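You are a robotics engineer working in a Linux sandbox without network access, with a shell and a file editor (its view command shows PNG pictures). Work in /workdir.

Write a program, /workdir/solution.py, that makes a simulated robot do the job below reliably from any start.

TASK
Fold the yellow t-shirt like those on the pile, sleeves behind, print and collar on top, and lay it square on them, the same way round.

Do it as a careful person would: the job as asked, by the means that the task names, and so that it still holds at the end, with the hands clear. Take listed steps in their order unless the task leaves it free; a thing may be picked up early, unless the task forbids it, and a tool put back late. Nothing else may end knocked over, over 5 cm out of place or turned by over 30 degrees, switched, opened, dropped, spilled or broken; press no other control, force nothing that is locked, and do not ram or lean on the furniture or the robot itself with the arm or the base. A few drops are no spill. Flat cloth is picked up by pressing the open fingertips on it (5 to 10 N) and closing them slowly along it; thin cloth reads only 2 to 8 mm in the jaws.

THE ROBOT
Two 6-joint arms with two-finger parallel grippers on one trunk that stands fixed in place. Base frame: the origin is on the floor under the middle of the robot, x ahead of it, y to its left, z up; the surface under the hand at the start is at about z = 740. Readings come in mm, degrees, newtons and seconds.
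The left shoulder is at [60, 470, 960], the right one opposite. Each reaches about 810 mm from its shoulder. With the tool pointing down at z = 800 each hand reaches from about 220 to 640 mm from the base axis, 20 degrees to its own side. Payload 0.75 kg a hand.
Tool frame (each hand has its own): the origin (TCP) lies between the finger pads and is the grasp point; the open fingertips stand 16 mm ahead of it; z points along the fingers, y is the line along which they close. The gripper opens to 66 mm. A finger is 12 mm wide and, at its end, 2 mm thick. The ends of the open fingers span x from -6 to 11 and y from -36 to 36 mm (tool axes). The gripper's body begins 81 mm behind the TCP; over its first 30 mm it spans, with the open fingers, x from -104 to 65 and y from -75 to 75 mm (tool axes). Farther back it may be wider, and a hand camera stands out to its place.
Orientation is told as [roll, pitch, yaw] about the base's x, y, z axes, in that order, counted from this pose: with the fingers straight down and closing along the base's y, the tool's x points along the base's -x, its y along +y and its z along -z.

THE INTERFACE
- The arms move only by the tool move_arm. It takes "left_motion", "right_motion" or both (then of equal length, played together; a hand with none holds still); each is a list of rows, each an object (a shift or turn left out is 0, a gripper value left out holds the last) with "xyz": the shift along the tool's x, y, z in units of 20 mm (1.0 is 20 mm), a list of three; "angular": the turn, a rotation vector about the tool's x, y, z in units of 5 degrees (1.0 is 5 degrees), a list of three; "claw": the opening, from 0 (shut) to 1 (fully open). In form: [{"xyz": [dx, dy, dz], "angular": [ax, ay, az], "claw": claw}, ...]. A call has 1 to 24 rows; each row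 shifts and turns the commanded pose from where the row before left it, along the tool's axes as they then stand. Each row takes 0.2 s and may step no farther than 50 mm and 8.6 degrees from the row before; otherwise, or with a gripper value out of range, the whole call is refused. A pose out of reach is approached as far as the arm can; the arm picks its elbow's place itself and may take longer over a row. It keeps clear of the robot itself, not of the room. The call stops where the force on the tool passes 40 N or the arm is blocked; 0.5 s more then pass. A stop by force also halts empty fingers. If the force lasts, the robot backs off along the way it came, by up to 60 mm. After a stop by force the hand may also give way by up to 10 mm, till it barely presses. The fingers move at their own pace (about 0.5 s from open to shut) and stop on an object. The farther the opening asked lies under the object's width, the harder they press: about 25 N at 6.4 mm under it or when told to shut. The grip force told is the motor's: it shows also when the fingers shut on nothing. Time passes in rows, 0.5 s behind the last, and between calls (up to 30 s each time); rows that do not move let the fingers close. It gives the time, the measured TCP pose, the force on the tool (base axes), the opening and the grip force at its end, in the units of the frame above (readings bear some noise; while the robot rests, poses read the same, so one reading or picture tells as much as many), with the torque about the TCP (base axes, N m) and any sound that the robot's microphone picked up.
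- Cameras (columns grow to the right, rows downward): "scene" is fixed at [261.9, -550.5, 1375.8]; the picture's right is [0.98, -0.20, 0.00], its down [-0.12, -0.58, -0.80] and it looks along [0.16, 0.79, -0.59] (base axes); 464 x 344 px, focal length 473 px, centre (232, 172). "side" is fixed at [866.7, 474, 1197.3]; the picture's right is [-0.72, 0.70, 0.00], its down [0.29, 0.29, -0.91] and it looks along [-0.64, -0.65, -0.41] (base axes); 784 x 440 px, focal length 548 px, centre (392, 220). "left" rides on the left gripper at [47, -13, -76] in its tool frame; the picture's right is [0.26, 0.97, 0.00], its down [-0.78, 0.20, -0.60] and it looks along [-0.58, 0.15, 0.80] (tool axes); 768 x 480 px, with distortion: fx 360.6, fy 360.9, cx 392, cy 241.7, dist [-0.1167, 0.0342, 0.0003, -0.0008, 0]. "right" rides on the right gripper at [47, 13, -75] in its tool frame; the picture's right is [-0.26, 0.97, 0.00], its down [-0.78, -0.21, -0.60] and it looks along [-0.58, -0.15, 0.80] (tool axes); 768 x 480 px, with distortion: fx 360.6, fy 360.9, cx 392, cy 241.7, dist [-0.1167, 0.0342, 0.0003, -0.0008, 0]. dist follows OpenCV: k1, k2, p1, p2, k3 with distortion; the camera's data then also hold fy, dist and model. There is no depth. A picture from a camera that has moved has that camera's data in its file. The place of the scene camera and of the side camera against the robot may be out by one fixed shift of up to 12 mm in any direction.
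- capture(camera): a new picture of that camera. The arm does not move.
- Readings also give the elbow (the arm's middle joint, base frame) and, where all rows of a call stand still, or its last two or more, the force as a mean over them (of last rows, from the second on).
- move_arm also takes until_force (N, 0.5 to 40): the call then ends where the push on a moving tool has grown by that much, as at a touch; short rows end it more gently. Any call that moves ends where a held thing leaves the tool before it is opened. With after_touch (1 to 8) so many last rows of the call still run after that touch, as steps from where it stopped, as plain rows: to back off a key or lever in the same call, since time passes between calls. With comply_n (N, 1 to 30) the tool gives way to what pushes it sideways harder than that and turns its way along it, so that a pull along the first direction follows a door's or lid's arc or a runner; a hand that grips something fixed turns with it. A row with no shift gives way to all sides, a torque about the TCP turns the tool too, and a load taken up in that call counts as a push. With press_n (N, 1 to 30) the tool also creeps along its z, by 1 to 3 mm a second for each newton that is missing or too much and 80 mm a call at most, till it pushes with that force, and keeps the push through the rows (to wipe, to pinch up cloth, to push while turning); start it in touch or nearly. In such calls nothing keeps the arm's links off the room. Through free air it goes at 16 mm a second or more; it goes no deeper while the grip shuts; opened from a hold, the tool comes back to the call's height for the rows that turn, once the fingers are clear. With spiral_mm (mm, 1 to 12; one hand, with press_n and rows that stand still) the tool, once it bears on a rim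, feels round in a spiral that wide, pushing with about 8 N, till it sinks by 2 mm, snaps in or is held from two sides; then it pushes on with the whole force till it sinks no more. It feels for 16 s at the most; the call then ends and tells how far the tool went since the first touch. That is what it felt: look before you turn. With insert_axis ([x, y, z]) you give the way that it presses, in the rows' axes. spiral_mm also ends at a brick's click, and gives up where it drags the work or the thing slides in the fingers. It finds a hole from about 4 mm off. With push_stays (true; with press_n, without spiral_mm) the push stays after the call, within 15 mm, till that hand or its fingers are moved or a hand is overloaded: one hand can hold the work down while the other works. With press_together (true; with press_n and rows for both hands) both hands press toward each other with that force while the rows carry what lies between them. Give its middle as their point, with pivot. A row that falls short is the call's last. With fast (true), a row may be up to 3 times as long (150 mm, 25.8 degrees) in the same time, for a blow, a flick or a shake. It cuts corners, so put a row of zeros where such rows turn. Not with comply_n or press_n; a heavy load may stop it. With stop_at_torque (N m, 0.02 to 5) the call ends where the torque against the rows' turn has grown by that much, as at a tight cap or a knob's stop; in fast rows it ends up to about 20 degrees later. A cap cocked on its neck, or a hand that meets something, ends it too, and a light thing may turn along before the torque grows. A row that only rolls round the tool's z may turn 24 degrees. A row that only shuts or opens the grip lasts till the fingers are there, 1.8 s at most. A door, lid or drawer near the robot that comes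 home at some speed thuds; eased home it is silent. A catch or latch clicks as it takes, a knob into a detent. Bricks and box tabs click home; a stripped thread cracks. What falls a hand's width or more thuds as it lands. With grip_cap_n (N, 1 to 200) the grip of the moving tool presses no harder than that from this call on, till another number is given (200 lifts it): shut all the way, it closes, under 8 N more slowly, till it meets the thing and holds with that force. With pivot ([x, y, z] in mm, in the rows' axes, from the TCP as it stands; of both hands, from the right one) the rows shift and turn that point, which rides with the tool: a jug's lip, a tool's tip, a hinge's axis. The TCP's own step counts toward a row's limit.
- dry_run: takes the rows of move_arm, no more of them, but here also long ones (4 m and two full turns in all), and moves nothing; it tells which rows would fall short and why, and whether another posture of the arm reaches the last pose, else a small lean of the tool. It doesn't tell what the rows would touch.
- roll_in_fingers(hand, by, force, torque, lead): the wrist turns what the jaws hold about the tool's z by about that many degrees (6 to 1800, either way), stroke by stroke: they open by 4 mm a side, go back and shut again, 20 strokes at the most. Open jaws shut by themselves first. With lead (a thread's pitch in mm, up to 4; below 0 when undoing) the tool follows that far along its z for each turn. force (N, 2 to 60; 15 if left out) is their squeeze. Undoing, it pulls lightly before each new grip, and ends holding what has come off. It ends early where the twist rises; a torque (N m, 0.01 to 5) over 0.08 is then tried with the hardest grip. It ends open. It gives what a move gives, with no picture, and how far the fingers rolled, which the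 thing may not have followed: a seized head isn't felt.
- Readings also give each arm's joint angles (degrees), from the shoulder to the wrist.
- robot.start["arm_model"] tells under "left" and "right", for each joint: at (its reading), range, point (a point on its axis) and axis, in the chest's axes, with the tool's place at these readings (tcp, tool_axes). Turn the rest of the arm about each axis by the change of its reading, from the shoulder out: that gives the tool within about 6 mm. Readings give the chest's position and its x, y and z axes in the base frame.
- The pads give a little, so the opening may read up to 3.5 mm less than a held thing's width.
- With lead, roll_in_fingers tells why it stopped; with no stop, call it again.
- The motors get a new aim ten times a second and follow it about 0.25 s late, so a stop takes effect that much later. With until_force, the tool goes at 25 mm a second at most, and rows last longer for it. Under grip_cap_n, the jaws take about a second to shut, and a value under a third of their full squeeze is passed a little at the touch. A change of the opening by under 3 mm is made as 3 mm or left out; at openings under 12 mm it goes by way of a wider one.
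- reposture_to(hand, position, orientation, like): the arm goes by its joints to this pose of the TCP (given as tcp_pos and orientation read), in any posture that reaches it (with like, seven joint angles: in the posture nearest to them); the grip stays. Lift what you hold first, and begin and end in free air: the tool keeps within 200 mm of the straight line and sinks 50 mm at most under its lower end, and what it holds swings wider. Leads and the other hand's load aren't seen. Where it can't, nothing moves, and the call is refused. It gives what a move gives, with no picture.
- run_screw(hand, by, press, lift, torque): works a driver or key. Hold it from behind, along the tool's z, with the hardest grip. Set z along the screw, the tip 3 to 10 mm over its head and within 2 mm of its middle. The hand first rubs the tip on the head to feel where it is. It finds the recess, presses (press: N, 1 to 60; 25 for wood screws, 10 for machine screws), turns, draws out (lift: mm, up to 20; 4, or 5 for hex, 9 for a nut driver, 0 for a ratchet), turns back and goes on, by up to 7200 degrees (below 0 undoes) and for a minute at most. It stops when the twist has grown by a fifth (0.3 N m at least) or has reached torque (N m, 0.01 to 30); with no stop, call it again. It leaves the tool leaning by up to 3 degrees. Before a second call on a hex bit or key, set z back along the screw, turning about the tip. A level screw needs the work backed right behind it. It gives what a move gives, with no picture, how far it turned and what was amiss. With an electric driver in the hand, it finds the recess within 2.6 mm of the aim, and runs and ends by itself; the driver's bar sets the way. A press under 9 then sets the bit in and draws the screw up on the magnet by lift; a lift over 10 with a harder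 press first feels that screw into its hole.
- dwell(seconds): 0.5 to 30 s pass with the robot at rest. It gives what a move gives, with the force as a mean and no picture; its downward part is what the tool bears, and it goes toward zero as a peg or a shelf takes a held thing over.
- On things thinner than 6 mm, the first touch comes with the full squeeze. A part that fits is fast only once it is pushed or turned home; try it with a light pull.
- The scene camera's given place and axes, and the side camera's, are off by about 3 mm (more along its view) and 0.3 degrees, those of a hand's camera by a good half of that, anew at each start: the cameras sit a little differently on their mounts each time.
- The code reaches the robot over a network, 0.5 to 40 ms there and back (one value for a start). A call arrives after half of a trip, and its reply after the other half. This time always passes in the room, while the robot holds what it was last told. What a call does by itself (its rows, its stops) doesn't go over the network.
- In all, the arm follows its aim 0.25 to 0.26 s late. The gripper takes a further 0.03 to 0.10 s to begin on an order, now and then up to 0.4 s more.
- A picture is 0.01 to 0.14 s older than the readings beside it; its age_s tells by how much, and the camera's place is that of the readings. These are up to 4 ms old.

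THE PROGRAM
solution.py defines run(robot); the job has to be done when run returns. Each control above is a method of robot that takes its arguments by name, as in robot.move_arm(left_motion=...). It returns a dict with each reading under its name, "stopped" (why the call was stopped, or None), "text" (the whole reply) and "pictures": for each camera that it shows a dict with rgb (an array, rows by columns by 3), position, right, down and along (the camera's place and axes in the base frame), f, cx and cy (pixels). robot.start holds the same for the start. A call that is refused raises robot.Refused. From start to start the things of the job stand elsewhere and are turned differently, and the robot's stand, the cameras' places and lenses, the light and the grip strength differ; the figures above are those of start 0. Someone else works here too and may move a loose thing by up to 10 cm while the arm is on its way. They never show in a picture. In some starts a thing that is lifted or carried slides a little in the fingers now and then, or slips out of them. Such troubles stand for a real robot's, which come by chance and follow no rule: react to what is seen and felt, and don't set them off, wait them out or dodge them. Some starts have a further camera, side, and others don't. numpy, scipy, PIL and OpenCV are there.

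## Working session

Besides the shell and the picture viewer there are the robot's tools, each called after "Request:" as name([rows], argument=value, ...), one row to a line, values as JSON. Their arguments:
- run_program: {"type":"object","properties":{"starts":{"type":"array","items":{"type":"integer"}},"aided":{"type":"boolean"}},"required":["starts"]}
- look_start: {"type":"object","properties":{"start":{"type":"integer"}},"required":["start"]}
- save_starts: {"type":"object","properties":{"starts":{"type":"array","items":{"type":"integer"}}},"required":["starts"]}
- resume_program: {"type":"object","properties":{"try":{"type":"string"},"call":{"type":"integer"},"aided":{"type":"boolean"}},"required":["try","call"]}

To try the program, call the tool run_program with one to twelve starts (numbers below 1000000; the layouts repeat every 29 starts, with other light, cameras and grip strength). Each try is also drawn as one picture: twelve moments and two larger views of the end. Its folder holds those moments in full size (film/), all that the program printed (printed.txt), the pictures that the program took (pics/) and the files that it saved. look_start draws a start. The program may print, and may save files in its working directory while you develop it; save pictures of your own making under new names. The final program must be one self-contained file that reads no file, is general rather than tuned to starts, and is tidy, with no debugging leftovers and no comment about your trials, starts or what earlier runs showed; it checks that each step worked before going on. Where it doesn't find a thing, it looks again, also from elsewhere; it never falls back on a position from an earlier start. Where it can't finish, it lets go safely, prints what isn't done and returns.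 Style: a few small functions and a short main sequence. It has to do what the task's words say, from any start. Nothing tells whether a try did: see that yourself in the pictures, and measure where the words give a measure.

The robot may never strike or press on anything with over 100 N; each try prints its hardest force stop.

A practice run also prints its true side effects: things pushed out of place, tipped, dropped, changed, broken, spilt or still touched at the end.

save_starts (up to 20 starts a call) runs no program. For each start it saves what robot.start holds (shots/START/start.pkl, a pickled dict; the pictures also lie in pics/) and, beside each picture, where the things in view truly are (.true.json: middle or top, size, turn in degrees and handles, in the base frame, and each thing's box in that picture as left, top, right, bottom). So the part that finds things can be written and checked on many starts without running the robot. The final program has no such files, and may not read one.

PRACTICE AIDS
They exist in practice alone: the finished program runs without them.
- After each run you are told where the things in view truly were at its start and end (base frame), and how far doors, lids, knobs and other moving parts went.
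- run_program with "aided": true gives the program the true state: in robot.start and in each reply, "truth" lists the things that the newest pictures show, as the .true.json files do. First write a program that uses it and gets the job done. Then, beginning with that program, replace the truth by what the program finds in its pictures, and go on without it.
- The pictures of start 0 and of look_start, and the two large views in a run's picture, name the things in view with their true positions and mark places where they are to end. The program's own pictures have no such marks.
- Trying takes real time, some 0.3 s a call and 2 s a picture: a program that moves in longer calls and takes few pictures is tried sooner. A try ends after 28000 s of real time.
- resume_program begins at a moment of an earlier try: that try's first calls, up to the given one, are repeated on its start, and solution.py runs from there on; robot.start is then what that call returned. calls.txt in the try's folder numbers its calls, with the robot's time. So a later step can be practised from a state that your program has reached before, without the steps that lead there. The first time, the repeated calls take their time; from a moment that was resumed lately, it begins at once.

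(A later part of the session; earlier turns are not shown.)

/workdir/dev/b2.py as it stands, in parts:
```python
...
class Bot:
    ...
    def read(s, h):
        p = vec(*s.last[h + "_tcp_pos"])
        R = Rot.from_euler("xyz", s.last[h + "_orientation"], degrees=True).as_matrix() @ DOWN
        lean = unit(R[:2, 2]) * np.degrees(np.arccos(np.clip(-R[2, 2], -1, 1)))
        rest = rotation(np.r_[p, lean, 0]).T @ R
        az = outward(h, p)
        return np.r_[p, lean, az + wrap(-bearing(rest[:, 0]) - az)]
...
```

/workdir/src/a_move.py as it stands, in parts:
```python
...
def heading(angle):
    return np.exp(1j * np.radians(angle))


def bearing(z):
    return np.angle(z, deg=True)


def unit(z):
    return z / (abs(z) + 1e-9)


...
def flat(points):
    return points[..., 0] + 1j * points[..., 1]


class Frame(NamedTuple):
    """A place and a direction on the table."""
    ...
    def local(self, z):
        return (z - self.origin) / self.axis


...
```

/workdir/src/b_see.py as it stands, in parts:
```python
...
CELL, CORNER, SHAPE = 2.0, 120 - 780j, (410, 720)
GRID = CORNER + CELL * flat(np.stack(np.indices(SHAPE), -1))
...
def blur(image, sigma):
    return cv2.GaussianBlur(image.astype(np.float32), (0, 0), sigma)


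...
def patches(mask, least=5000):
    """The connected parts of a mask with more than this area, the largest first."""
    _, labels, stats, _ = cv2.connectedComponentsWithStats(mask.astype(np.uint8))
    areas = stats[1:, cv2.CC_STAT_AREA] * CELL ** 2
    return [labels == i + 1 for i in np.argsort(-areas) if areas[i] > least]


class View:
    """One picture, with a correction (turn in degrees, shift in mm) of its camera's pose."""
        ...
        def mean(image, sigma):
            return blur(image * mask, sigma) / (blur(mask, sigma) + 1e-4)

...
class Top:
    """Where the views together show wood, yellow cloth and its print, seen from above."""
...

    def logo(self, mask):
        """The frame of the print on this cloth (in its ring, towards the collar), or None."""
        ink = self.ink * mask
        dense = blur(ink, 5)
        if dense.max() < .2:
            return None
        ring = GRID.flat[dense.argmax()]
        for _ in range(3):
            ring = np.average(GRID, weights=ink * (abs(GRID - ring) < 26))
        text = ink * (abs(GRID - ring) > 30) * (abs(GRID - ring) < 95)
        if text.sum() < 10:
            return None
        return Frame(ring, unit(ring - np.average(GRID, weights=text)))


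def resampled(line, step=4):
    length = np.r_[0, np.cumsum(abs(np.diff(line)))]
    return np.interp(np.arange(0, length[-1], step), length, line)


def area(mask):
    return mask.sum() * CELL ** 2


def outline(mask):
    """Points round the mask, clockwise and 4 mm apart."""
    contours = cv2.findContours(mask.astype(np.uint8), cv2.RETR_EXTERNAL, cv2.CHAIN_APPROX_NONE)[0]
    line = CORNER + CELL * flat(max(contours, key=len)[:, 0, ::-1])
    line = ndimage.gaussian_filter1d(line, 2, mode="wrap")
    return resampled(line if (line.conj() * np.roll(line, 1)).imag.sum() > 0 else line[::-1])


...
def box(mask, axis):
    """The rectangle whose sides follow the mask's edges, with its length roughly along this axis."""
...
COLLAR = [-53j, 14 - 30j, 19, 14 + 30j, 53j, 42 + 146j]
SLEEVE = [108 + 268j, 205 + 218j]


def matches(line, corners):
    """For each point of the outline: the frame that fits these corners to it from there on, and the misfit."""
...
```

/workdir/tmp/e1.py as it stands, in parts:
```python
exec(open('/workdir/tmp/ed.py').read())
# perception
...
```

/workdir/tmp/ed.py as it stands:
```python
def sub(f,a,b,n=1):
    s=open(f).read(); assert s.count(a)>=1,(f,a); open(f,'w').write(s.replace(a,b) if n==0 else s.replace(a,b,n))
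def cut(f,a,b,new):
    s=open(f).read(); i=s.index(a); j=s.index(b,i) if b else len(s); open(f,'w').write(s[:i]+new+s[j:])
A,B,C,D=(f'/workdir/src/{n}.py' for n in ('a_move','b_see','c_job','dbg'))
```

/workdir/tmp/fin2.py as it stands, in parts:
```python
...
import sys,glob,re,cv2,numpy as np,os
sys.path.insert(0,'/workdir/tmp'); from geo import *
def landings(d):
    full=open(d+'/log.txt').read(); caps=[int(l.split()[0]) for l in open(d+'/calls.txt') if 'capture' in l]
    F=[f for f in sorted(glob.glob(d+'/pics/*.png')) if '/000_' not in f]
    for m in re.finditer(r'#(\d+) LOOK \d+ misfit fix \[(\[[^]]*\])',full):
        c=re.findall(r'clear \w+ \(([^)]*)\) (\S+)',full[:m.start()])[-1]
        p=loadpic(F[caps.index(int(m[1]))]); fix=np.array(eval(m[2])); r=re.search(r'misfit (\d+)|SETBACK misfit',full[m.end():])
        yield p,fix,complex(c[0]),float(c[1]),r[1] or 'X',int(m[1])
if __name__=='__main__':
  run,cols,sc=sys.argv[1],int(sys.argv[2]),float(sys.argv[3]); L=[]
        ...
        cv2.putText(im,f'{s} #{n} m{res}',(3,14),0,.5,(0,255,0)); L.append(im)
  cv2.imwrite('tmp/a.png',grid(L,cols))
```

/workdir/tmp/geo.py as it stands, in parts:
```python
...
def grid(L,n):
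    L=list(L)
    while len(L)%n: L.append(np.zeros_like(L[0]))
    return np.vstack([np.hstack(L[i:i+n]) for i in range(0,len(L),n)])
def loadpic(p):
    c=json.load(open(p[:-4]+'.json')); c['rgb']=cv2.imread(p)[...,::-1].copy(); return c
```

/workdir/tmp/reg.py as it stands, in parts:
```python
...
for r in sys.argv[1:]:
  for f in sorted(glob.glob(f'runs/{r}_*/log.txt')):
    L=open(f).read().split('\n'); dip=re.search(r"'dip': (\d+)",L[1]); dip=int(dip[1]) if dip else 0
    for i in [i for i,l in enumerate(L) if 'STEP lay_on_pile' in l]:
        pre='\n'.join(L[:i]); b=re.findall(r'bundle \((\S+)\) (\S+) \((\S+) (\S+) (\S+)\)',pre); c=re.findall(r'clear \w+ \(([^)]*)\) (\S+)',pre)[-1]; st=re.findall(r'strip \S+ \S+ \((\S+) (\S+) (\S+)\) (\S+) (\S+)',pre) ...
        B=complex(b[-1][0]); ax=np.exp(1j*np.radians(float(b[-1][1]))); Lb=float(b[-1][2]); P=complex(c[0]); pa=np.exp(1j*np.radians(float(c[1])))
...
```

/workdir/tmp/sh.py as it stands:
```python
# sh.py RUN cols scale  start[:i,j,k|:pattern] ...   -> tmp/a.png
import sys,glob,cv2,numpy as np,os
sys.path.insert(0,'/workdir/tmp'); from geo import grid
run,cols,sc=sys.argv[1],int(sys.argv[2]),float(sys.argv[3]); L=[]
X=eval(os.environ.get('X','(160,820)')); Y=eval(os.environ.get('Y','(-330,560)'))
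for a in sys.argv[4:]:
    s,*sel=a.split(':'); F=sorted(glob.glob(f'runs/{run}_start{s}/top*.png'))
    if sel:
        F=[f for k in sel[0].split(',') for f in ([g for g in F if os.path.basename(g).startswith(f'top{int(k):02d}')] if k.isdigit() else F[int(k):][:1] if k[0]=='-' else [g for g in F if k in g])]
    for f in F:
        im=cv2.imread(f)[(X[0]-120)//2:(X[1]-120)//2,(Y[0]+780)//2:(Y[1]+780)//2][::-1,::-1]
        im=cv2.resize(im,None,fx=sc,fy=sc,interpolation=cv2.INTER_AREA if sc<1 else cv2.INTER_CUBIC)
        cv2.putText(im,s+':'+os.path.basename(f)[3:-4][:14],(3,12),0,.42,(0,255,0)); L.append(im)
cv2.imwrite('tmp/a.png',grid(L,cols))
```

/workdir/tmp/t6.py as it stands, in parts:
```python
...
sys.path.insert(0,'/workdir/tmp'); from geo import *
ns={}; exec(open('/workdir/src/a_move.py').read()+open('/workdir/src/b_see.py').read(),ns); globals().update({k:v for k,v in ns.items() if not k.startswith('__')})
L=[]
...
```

```bash
cd /workdir; python3 - <<'EOF'
import numpy as np
np.set_printoptions(suppress=True,precision=2,linewidth=200)
R=np.load('tmp/reg.npy'); n=np.arange(len(R)); good=(R[:,1]>450)
dip,st,L,li,ll,lw,le,lel,ri,rl,rw,re_,rel,rx,ry,near,far,right,left,ang,logo=R.T
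def fit(name,y,cols,sel):
    X=np.c_[np.ones(len(y)),*[c-c[sel].mean() for c in cols.values()]][sel]; b=np.linalg.lstsq(X,y[sel],rcond=None)[0]; r=y[sel]-X@b
    se=np.sqrt(np.diag(np.linalg.inv(X.T@X))*(r@r)/(len(r)-len(b)))
    print(name,'sd %.1f -> %.1f'%(y[sel].std(),np.sqrt(r@r/(len(r)-len(b)))),'mean %.1f'%b[0],{k:(round(v,2),round(s,2),round(c[sel].mean(),1)) for (k,c),v,s in zip(cols.items(),b[1:],se[1:])})
e=(le+re_)/2; w=(lw+rw)/2; i=(li+ri)/2
new=good&(n>=9)
fit('ring-e',rx-e,dict(L=L,w=w),good); fit('ring-e',rx-e,dict(L=L,w=w,i=i,st=st,dip=dip),good)
fit('ring',rx,dict(L=L,w=w),good)
fit('near-e',near-e,dict(L=L,w=w),new); fit('near-e',near-e,dict(L=L,w=w,i=i,dip=dip),new)
fit('ringy',ry,dict(dw=lw-rw,di=li-ri,lat=(ll+rl)/2,el=(lel+rel)/2,de=le-re_),good)
fit('ringy',ry,dict(dw=lw-rw,el=(lel+rel)/2),good)
EOF
```

```text
ring-e sd 14.4 -> 11.5 mean 99.7 {'L': (np.float64(-0.54), np.float64(0.29), np.float64(236.1)), 'w': (np.float64(-10.08), np.float64(2.24), np.float64(5.4))}
ring-e sd 14.4 -> 11.8 mean 99.7 {'L': (np.float64(-0.56), np.float64(0.3), np.float64(236.1)), 'w': (np.float64(-10.61), np.float64(2.63), np.float64(5.4)), 'i': (np.float64(0.5), np.float64(1.32), np.float64(9.8)), 'st': (np.float64(0.47), np.float64(0.46), np.float64(471.3)), 'dip': (np.float64(-0.21), np.float64(0.71), np.float64(2.6))}
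ring sd 14.6 -> 11.8 mean 0.2 {'L': (np.float64(-0.95), np.float64(0.29), np.float64(236.1)), 'w': (np.float64(-8.5), np.float64(2.31), np.float64(5.4))}
near-e sd 10.5 -> 7.0 mean -37.4 {'L': (np.float64(-0.57), np.float64(0.21), np.float64(235.6)), 'w': (np.float64(-8.69), np.float64(1.64), np.float64(5.6))}
near-e sd 10.5 -> 6.5 mean -37.4 {'L': (np.float64(-0.42), np.float64(0.2), np.float64(235.6)), 'w': (np.float64(-8.93), np.float64(1.59), np.float64(5.6)), 'i': (np.float64(1.63), np.float64(0.85), np.float64(10.0)), 'dip': (np.float64(0.49), np.float64(0.42), np.float64(3.6))}
ringy sd 14.0 -> 10.3 mean -1.9 {'dw': (np.float64(3.87), np.float64(1.24), np.float64(-0.2)), 'di': (np.float64(-1.0), np.float64(0.56), np.float64(0.2)), 'lat': (np.float64(-1.18), np.float64(1.2), np.float64(1.2)), 'el': (np.float64(4.93), np.float64(0.99), np.float64(-2.5)), 'de': (np.float64(-0.9), np.float64(0.91), np.float64(-0.2))}
ringy sd 14.0 -> 10.5 mean -1.9 {'dw': (np.float64(3.04), np.float64(1.12), np.float64(-0.2)), 'el': (np.float64(3.98), np.float64(0.86), np.float64(-2.5))}
```

```bash
cd /workdir; cat > tmp/t7.py <<'EOF'
import sys,glob,re,numpy as np,cv2
sys.path.insert(0,'/workdir/tmp'); from geo import *
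ns={}; exec(open('/workdir/src/a_move.py').read()+open('/workdir/src/b_see.py').read(),ns); globals().update({k:v for k,v in ns.items() if not k.startswith('__')})
def looks(d):
    full=open(d+'/log.txt').read(); caps=[int(l.split()[0]) for l in open(d+'/calls.txt') if 'capture' in l]
    F=[f for f in sorted(glob.glob(d+'/pics/*.png')) if '/000_' not in f]
    for m in re.finditer(r'#(\d+) LOOK (\d+) (\w+) fix (.*)',full):
        fixes=eval(m[4]); k=caps.index(int(m[1])); fs=F[k-len(fixes)+1:k+1]
        yield int(m[2]),m[3],[(f.split('_')[-1][:-4],f,x) for f,x in zip(fs,fixes)],full[:m.start()]
def views(spec): return [View(n,loadpic(f),x) for n,f,x in spec]
if __name__=='__main__':
  import pickle; out=[]
  for d in sorted(glob.glob('runs/055_*'))+sorted(glob.glob('runs/053_*')):
    for k,step,spec,pre in looks(d):
        if step in('lay_out','spread') and len(spec)==3 and k>5:
            t=Top(views(spec),4,float(re.findall(r'left edge (\S+)',pre+'left edge 9999')[0])); c=re.findall(r'clear \w+ \(([^)]*)\) (\S+)',pre)[-1]; z=Frame(complex(c[0]),heading(float(c[1]))).local(GRID)
            P=patches(t.cloth&((abs(z.real)>148)|(abs(z.imag)>133))&(z.imag>-107)&(GRID.real<790),12000)
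            if P: out.append((f'{d[5:8]}:{d.split("start")[1]}:{k}',P[0],cv2.imread(glob.glob(f'{d}/top{k:02d}*')[0])))
  pickle.dump(out,open('tmp/heaps.pkl','wb')); print(len(out))
EOF
time python3 tmp/t7.py
cat > tmp/t8.py <<'EOF'
import pickle,sys; sys.path.insert(0,'/workdir/tmp'); from t7 import *
CUFF=[-35j,0,107,107-35j]
L=[]
for name,mask,im in pickle.load(open('tmp/heaps.pkl','rb'))[int(sys.argv[1]):int(sys.argv[2])]:
    line=outline(mask); o,a,m=matches(line,CUFF); im=im.copy()
    def px(z): z=(z-CORNER)/CELL; return int(z.imag),int(z.real)
    m=m.copy(); T=[]
    for _ in range(2):
        i=m.argmin(); v=m[i]; T.append(v)
        if v<8: cv2.polylines(im,[np.array([px(o[i]+a[i]*c) for c in CUFF])],False,(0,255,0) if v<4.5 else (0,0,255),2)
        m[(np.arange(-14,15)+i)%len(m)]=99
    im=im[40:300,240:640][::-1,::-1].copy(); im=cv2.resize(im,None,fx=.68,fy=.68,interpolation=cv2.INTER_AREA); cv2.putText(im,f'{name} {T[0]:.1f} {T[1]:.1f}',(3,12),0,.45,(0,255,0)); L.append(im)
cv2.imwrite('tmp/a.png',grid(L,7))
EOF
python3 tmp/t8.py 0 49
```

```text
52
real	0m13.235s
user	0m12.571s
sys	0m0.873s
```

View /workdir/tmp/a.png

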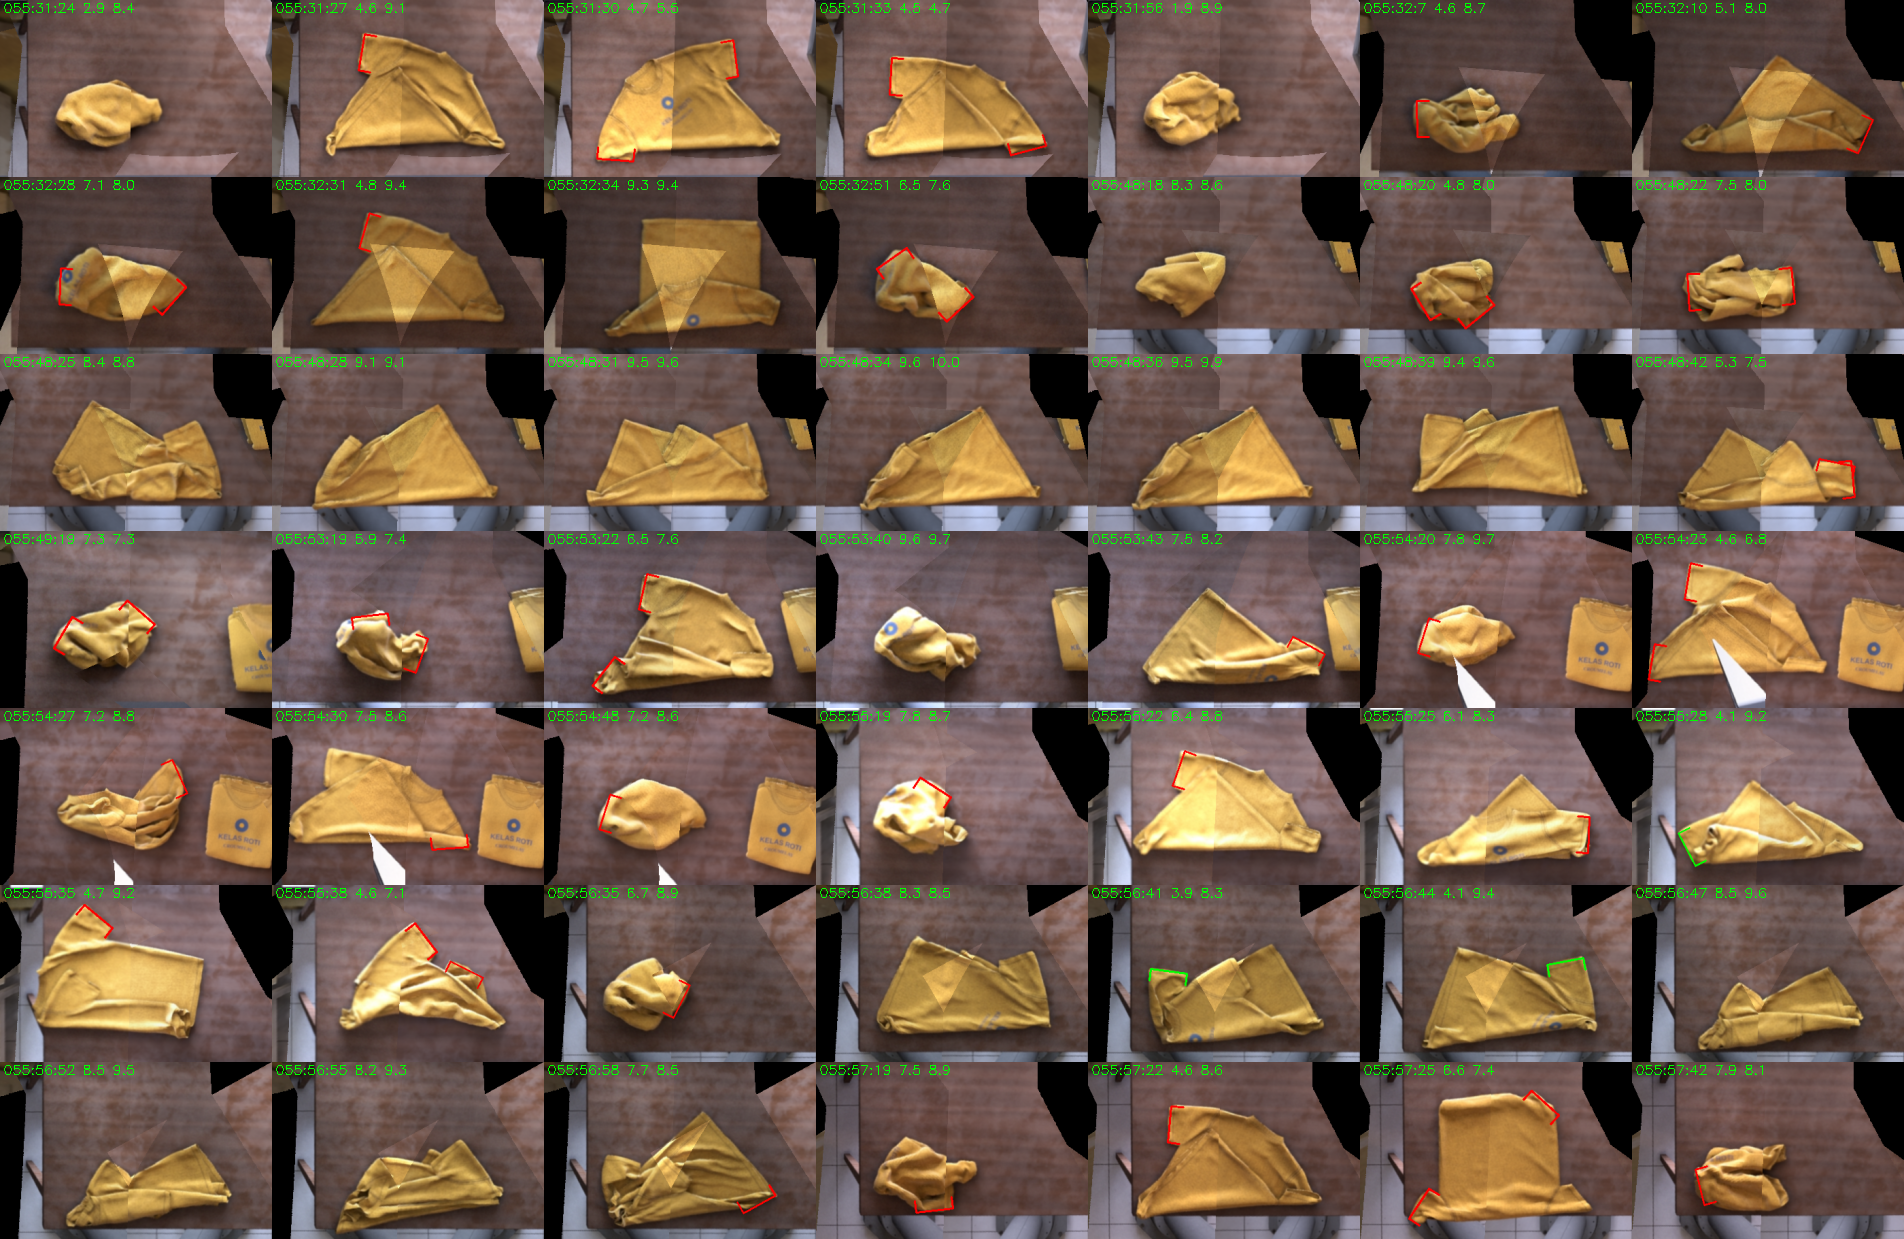

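```bash
cd /workdir; awk '/ tail /{f=1} f{print} /STEP put_down/{if(f)exit}' runs/055_start32/log.txt | cut -c1-150; echo; grep -B7 -A3 '!! stopped' runs/055_start48/log.txt runs/055_start53/log.txt | cut -c17-170; grep -h "left edge" runs/055_start*/log.txt | sort | uniq | head -0; for s in 31 32 33 42 48 49 52 53 54 55 56 57; do echo -n "$s: "; grep -h " return " runs/055_start$s/log.txt | cut -d' ' -f4,5 | tr '\n' ';'; echo; done; X='(200,700)' Y='(-150,450)' python3 tmp/sh.py 055 4 1.5 32:3 33:3 42:3 48:35,36
```

```text
27s #18 tail 66.0
30s #19   . right 6 [371.  84. 848.   0.  16.  90.] err [ 3. -3. -5.] F [ -9. -14.  -0.] w 52.1
31s #20   . right 2 [371.  84. 786.   0.  15.  90.] err [6. 1. 3.] F [2. 3. 2.] w 52.1
32s #21   . right 3 [365.  83. 752.   0.  15.  90.] err [ 9. -1.  5.] F [3. 3. 2.] w 52.1
34s #22   . right 1 [365.  83. 752.   0.  15.  90.] err [ 8. -1.  1.] F [7. 9. 4.] w 0.0
35s #23   . right 2 [371.  91. 849.   0.  17.  90.] err [ -5.  -3. -20.] F [ 1.  0. -3.] w 51.8
36s #24   . right 2 [371.  91. 787.   0.  17.  90.] err [0. 3. 4.] F [1. 1. 2.] w 51.8
37s #25   . right 3 [371.  88. 750.   0.  17.  90.] err [-0.  5.  6.] F [2. 3. 3.] w 51.8
40s #26   . right 1 [371.  88. 750.   0.  17.  90.] err [2. 2. 5.] F [ -8. -12.   5.] w 0.0
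40s #27   . right 2 [371.  97. 849.   0.  19.  90.] err [ -1.  -2. -18.] F [-1. -2. -3.] w 51.8
42s #28   . right 2 [371.  97. 787.   0.  19.  90.] err [3. 2. 5.] F [3. 4. 2.] w 51.8
43s #29   . right 3 [368.  95. 747.   0.  19.  90.] err [5. 3. 9.] F [2. 3. 4.] w 51.8
45s #30   . right 1 [368.  95. 747.   0.  19.  90.] err [5. 3. 7.] F [6. 8. 6.] w 0.0
45s #30 SETBACK spread the fingers found no hold on the cloth
45s #30 SETBACK lay_out the fingers found no hold on the cloth
45s #30 STEP put_down

/log.txt-461s #273 STEP spread
/log.txt-466s #274   . left 6 [275. 365. 846.   0.   0. -41.] err [ 3. -2.  4.] F [-0.  1.  1.] w 52.0
/log.txt-467s #275   . left 2 [275. 365. 784.   0.   0. -41.] err [ 4. -3.  2.] F [ 1. -0.  2.] w 52.0
/log.txt-468s #276   . left 3 [272. 368. 751.   0.   0. -41.] err [ 3. -4.  5.] F [-0.  2. 22.] w 51.8
/log.txt-469s #277   . left 1 [272. 368. 751.   0.   0. -41.] err [9. 2. 5.] F [ 6.  8. 14.] w 0.0
/log.txt-470s #278   . left 2 [281. 360. 846.   0.   0. -41.] err [-4. -1. -4.] F [ 0. -0. -4.] w 52.3
/log.txt-471s #279   . left 2 [281. 360. 784.   0.   0. -41.] err [ 0. -3.  5.] F [1. 0. 2.] w 52.3
/log.txt:472s #280 !! stopped in row 3 (left hand): the force on the tool passed its limit at 42 N (the readings are from after the stop); the commanded p
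/log.txt-473s #281   . left 1 [282. 358. 758.   1.  -1. -41.] err [-0.  0. -2.] F [-0. -1. -1.] w 52.2
/log.txt-475s #282   . left 1 [282. 358. 758.   1.  -1. -41.] err [ 0.  0. -2.] F [ 2. -0. -0.] w 1.4
/log.txt-476s #283   . right 1 [ 520. -215. 1270.   39.   22.  189.] err [ 1. -4.  2.] F [1. 0. 0.] w 66.0

/log.txt-463s #273   . right 2 [ 491. -374. 1270.   35.    8.  173.] err [ 7. -1.  2.] F [8. 2. 8.] w 66.0
/log.txt-463s #274 LOOK 36 stack fix [[0.83, -0.03, 2.33, -0.99, -0.48, 2.25]]
/log.txt-463s #274 clear True (402-159j) 8.2 (235.8 216.4 1.4)
/log.txt-463s #274 STEP return_pile
/log.txt-463s #274 return (-3+166j) -1.6
/log.txt-463s #274 STEP slide_pile
/log.txt-466s #275   . right 12 [377. -15. 856.   3. -13. -82.] err [ 2. -1.  3.] F [ -8. -12.  -0.] w 66.0
/log.txt:468s #276 !! stopped in row 7 (right hand): the force on the tool passed its limit at 40 N (the readings are from after the stop); the commanded 
/log.txt-470s #277   . right 4 [374.   7. 886.   6.  -7. -82.] err [ -1.  -0. -17.] F [-0.  1. -3.] w 66.0
/log.txt-472s #278   . left 11 [ 530.  445. 1270.   36.   -2. -163.] err [ 3.  4. -8.] F [ 5. -1.  6.] w 66.0
/log.txt-472s #278   . right 11 [ 523. -537. 1270.   36.   -5.  152.] err [ 3. -6. -5.] F [-8.  2. -8.] w 66.0
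31: (-96+308j) 29.0;(4-1j) 0.9;(-76+319j) 21.6;(4+5j) -2.3;
32: (69+268j) -14.3;4j -9.3;(24+260j) -6.5;(-1+4j) -6.0;
33: (-40+181j) 20.8;(-9+3j) -11.1;
42: (-33+145j) 21.7;(-28+3j) -7.1;
48: (-38+200j) 5.8;(-12+9j) 0.2;
49: (16+126j) -8.2;(-13-10j) -8.3;(19+140j) -2.5;(-31-1j) -17.8;
52: (53+366j) -9.9;(-3+3j) -4.3;
53: (13+169j) -8.0;(6-0j) -4.5;(-3+166j) -1.6;(-2+153j) -1.7;(2+2j) -4.4;
54: (-11+70j) 8.7;(-4-6j) -2.6;(-6+75j) 10.0;(-8-4j) -3.2;
55: (65+284j) -12.3;(32+2j) -5.6;
56: (64+324j) -14.2;(4-7j) -5.6;
57: (2+256j) -2.5;(2+2j) -3.6;(-3+248j) -2.4;(9+4j) -3.2;
```

View /workdir/tmp/a.png

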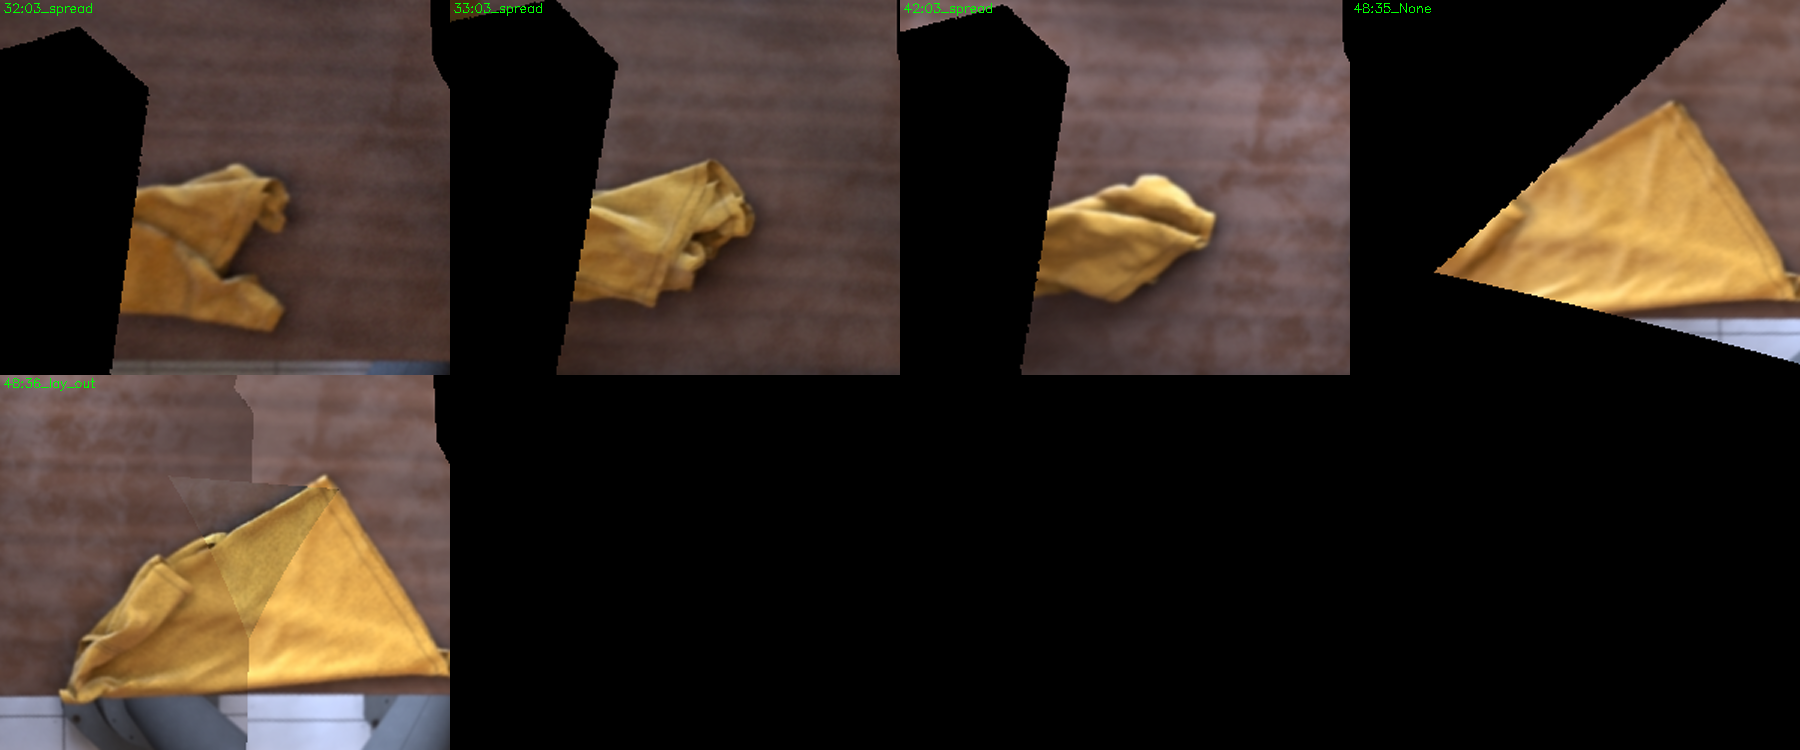

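```bash
cd /workdir; cat > tmp/e2.py <<'EOF'
exec(open('/workdir/tmp/ed.py').read())
cut(B,"    def logo(self, mask):","def resampled(",'''    def ring(self, mask):
        """The middle of the print's ring on this cloth, or None."""
        ink = self.ink * mask
        dense = blur(ink, 5)
        if dense.max() < .15:
            return None
        ring = GRID.flat[dense.argmax()]
        for _ in range(3):
            ring = np.average(GRID, weights=ink * (abs(GRID - ring) < 26))
        return ring

    def logo(self, mask):
        """The frame of the print on this cloth (in its ring, towards the collar), or None."""
        ring = self.ring(mask)
        if ring is None:
            return None
        text = self.ink * mask * (abs(GRID - ring) > 30) * (abs(GRID - ring) < 95)
        return Frame(ring, unit(ring - np.average(GRID, weights=text))) if text.sum() > 10 else None


''')
sub(B,"SLEEVE = [108 + 268j, 205 + 218j]\n","SLEEVE = [108 + 268j, 205 + 218j]\nCUFF = [-27j, 0, 101, 101 - 27j]\n")
EOF
python3 tmp/e2.py; sed -i 's/^CUFF=.*//' tmp/t8.py; sed -i 's/if v<8:/if v<6.5:/; s/v<4.5/v<4.5/' tmp/t8.py; python3 tmp/t8.py 0 49
cat > tmp/t9.py <<'EOF'
import sys; sys.path.insert(0,'/workdir/tmp'); from t7 import *
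for d in sorted(glob.glob('runs/055_*')):
    for k,step,spec,pre in looks(d):
        if step=='misfit':
            c=re.findall(r'clear \w+ \(([^)]*)\) (\S+)',pre)[-1]; pile=Frame(complex(c[0]),heading(float(c[1])))
            t=Top(views(spec),60); m=patches(t.cloth&(abs(GRID-pile.origin)<300))[0]; r=t.ring(m); z=pile.local(outline(m)); b=box(m,pile.axis)
            text=t.ink*m*(abs(GRID-r)>30)*(abs(GRID-r)<95)
            print(d[14:],k,'dense %.2f text %.0f'%(blur(t.ink*m,5).max(),text.sum()),np.round(pile.local(r)),np.round([z.real.min(),z.real.max(),z.imag.min(),z.imag.max(),bearing(b.frame.axis/pile.axis),*b[1:]]))
EOF
python3 tmp/t9.py
```

```text
31 17 dense 0.53 text 50 (21-7j) [-125.  130. -118.  107.   -0.  246.  218.    6.]
31 49 dense 0.49 text 51 (17-22j) [-112.  133. -116.   91.   -2.  238.  204.    3.]
32 23 dense 0.51 text 7 (-51+30j) [-146.  117. -116.  123.    3.  255.  226.    9.]
32 46 dense 0.49 text 41 (-13+22j) [-135.  116. -116.  115.    4.  247.  220.    6.]
33 14 dense 0.58 text 40 (7+11j) [-126.  129. -115.  104.   -5.  237.  217.    6.]
42 14 dense 0.52 text 32 (-13-1j) [-135.  116. -115.  104.    0.  248.  215.    4.]
49 14 dense 0.47 text 1 (-23-10j) [-139.  117. -130.  119.   -4.  239.  236.   11.]
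49 31 dense 0.52 text 25 (-4-2j) [-122.  126. -114.  119.   -2.  237.  232.    6.]
52 23 dense 0.55 text 62 (3-3j) [-122.  118. -116.  117.    2.  234.  225.    4.]
53 14 dense 0.47 text 28 (-32-8j) [-162.  115. -118.   91.   -3.  265.  207.    8.]
53 34 dense 0.36 text 12 (-68+7j) [-159.  117. -132.  101.   -1.  269.  227.    5.]
54 15 dense 0.55 text 62 (28-9j) [-117.  139. -116.  106.    1.  250.  216.    6.]
54 43 dense 0.50 text 47 (5-14j) [-111.  126. -117.  124.    2.  234.  233.    5.]
55 14 dense 0.41 text 19 (-8-31j) [-137.  120. -134.   98.   -3.  246.  222.    6.]
56 24 dense 0.55 text 77 (27+4j) [-115.  139. -126.  125.    3.  246.  240.    5.]
57 14 dense 0.48 text 42 (-2-6j) [-143.  116. -119.   96.   -1.  248.  212.    5.]
57 37 dense 0.52 text 41 (-6+4j) [-149.  112. -118.   88.   -1.  254.  204.    4.]
```

View /workdir/tmp/a.png

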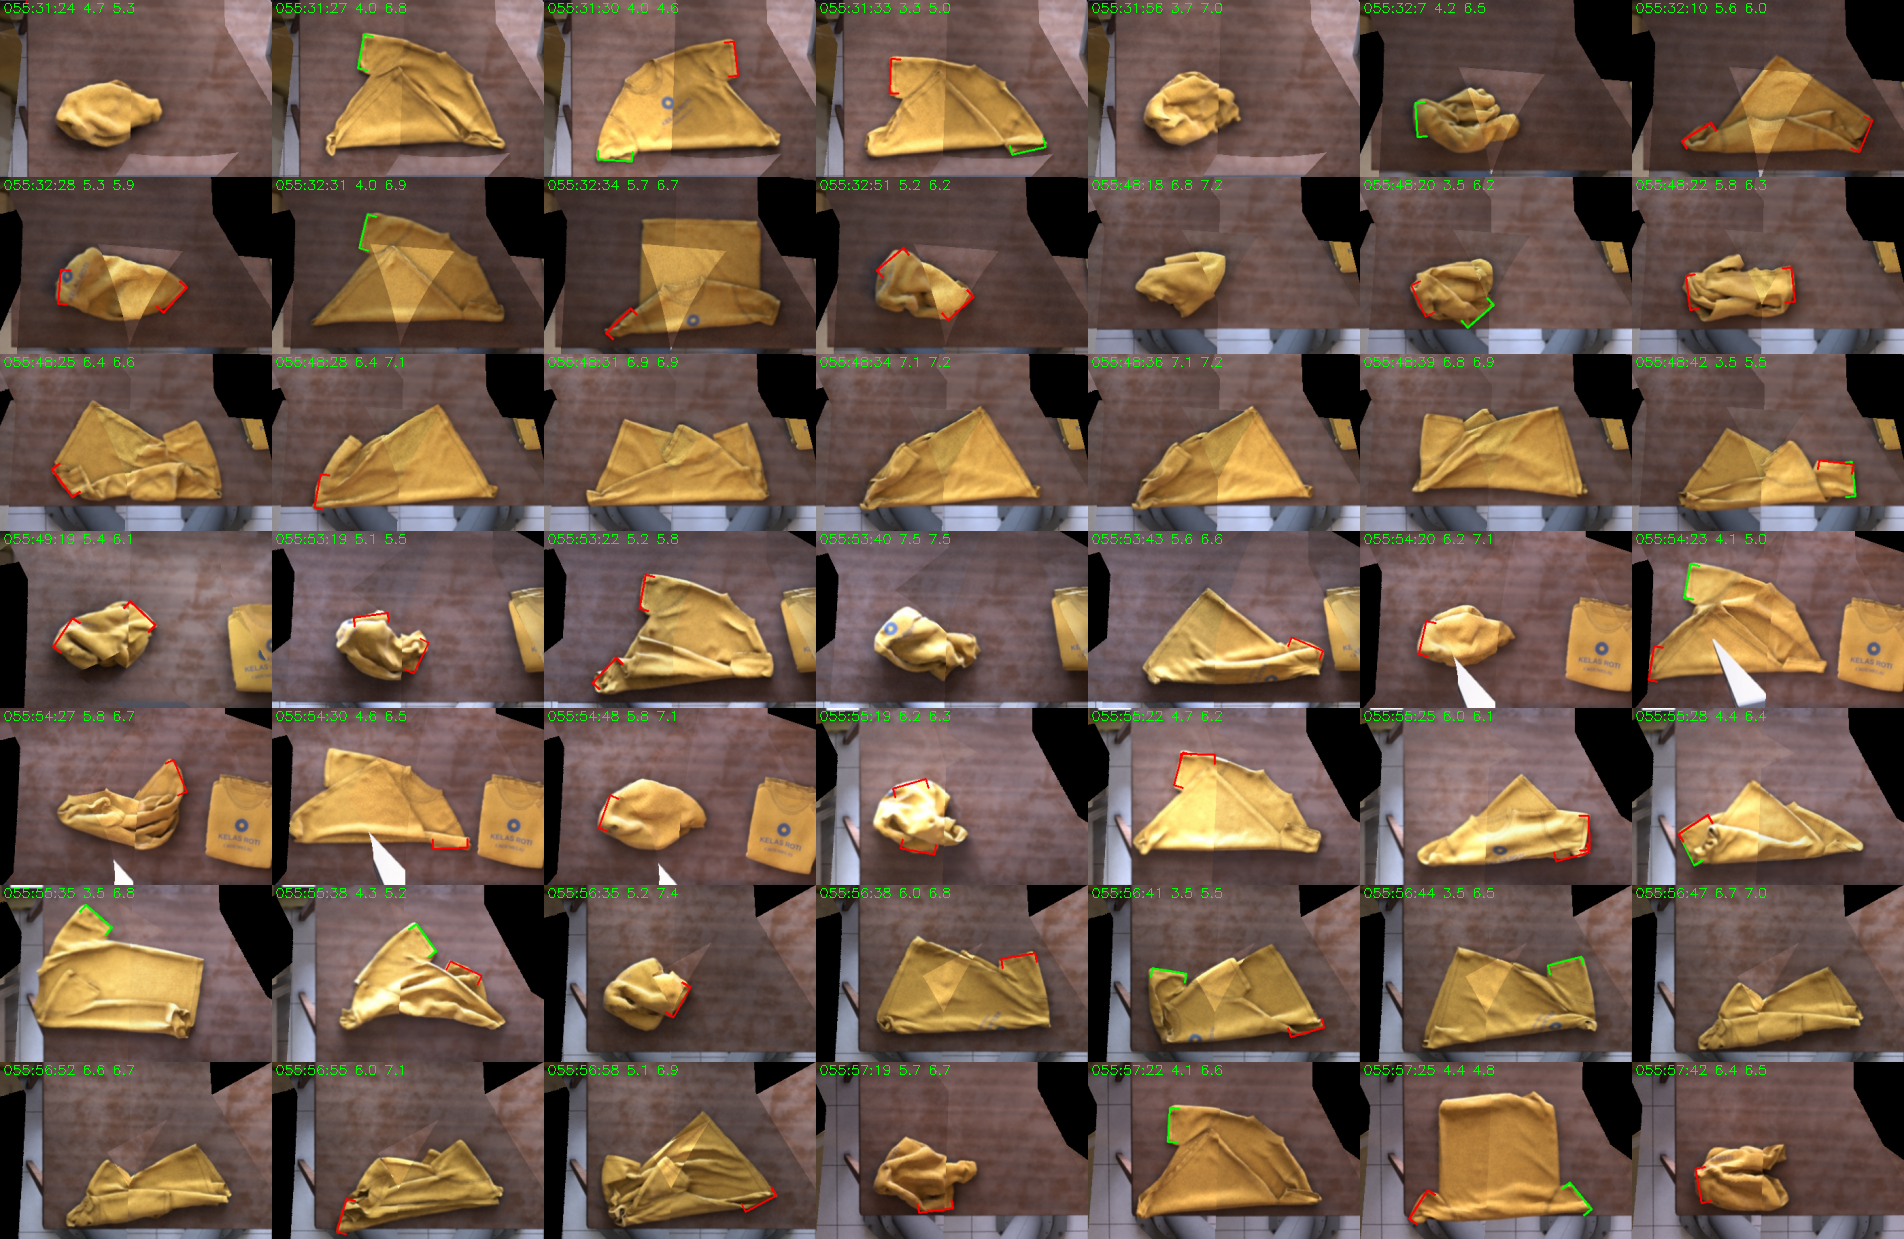

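```bash
cd /workdir; sed -i 's/^CUFF = .*/CUFF = [-35j, 0, 104, 104 - 35j]/' src/b_see.py; grep -h "left edge" runs/055_start*/log.txt | head -3; cat > tmp/t10.py <<'EOF'
import sys; sys.path.insert(0,'/workdir/tmp'); from t7 import *
L=[]
for d,kk in ('runs/055_start54',15),('runs/055_start31',24):
    for k,step,spec,pre in looks(d):
        if k==kk:
            V=views(spec); t=Top(V,51 if step=='misfit' else 4); im=cv2.imread(glob.glob(f'{d}/top{k:02d}*')[0]); 
            cv2.drawContours(im,cv2.findContours(t.cloth.astype('u1'),0,1)[0],-1,(0,255,0)); L.append(im[::-1,::-1].copy()); L.append(cv2.resize(V[0].picture['rgb'][...,::-1],(720,410)))
            for m in patches(t.cloth,5000): print(d,area(m),np.round(GRID[m].mean()))
cv2.imwrite('tmp/a.png',grid(L,2))
EOF
python3 tmp/t10.py
```

```text
runs/055_start54 52380.0 (403-154j)
runs/055_start54 19144.0 (715+551j)
runs/055_start31 61012.0 (632+530j)
runs/055_start31 40692.0 (385+186j)
```

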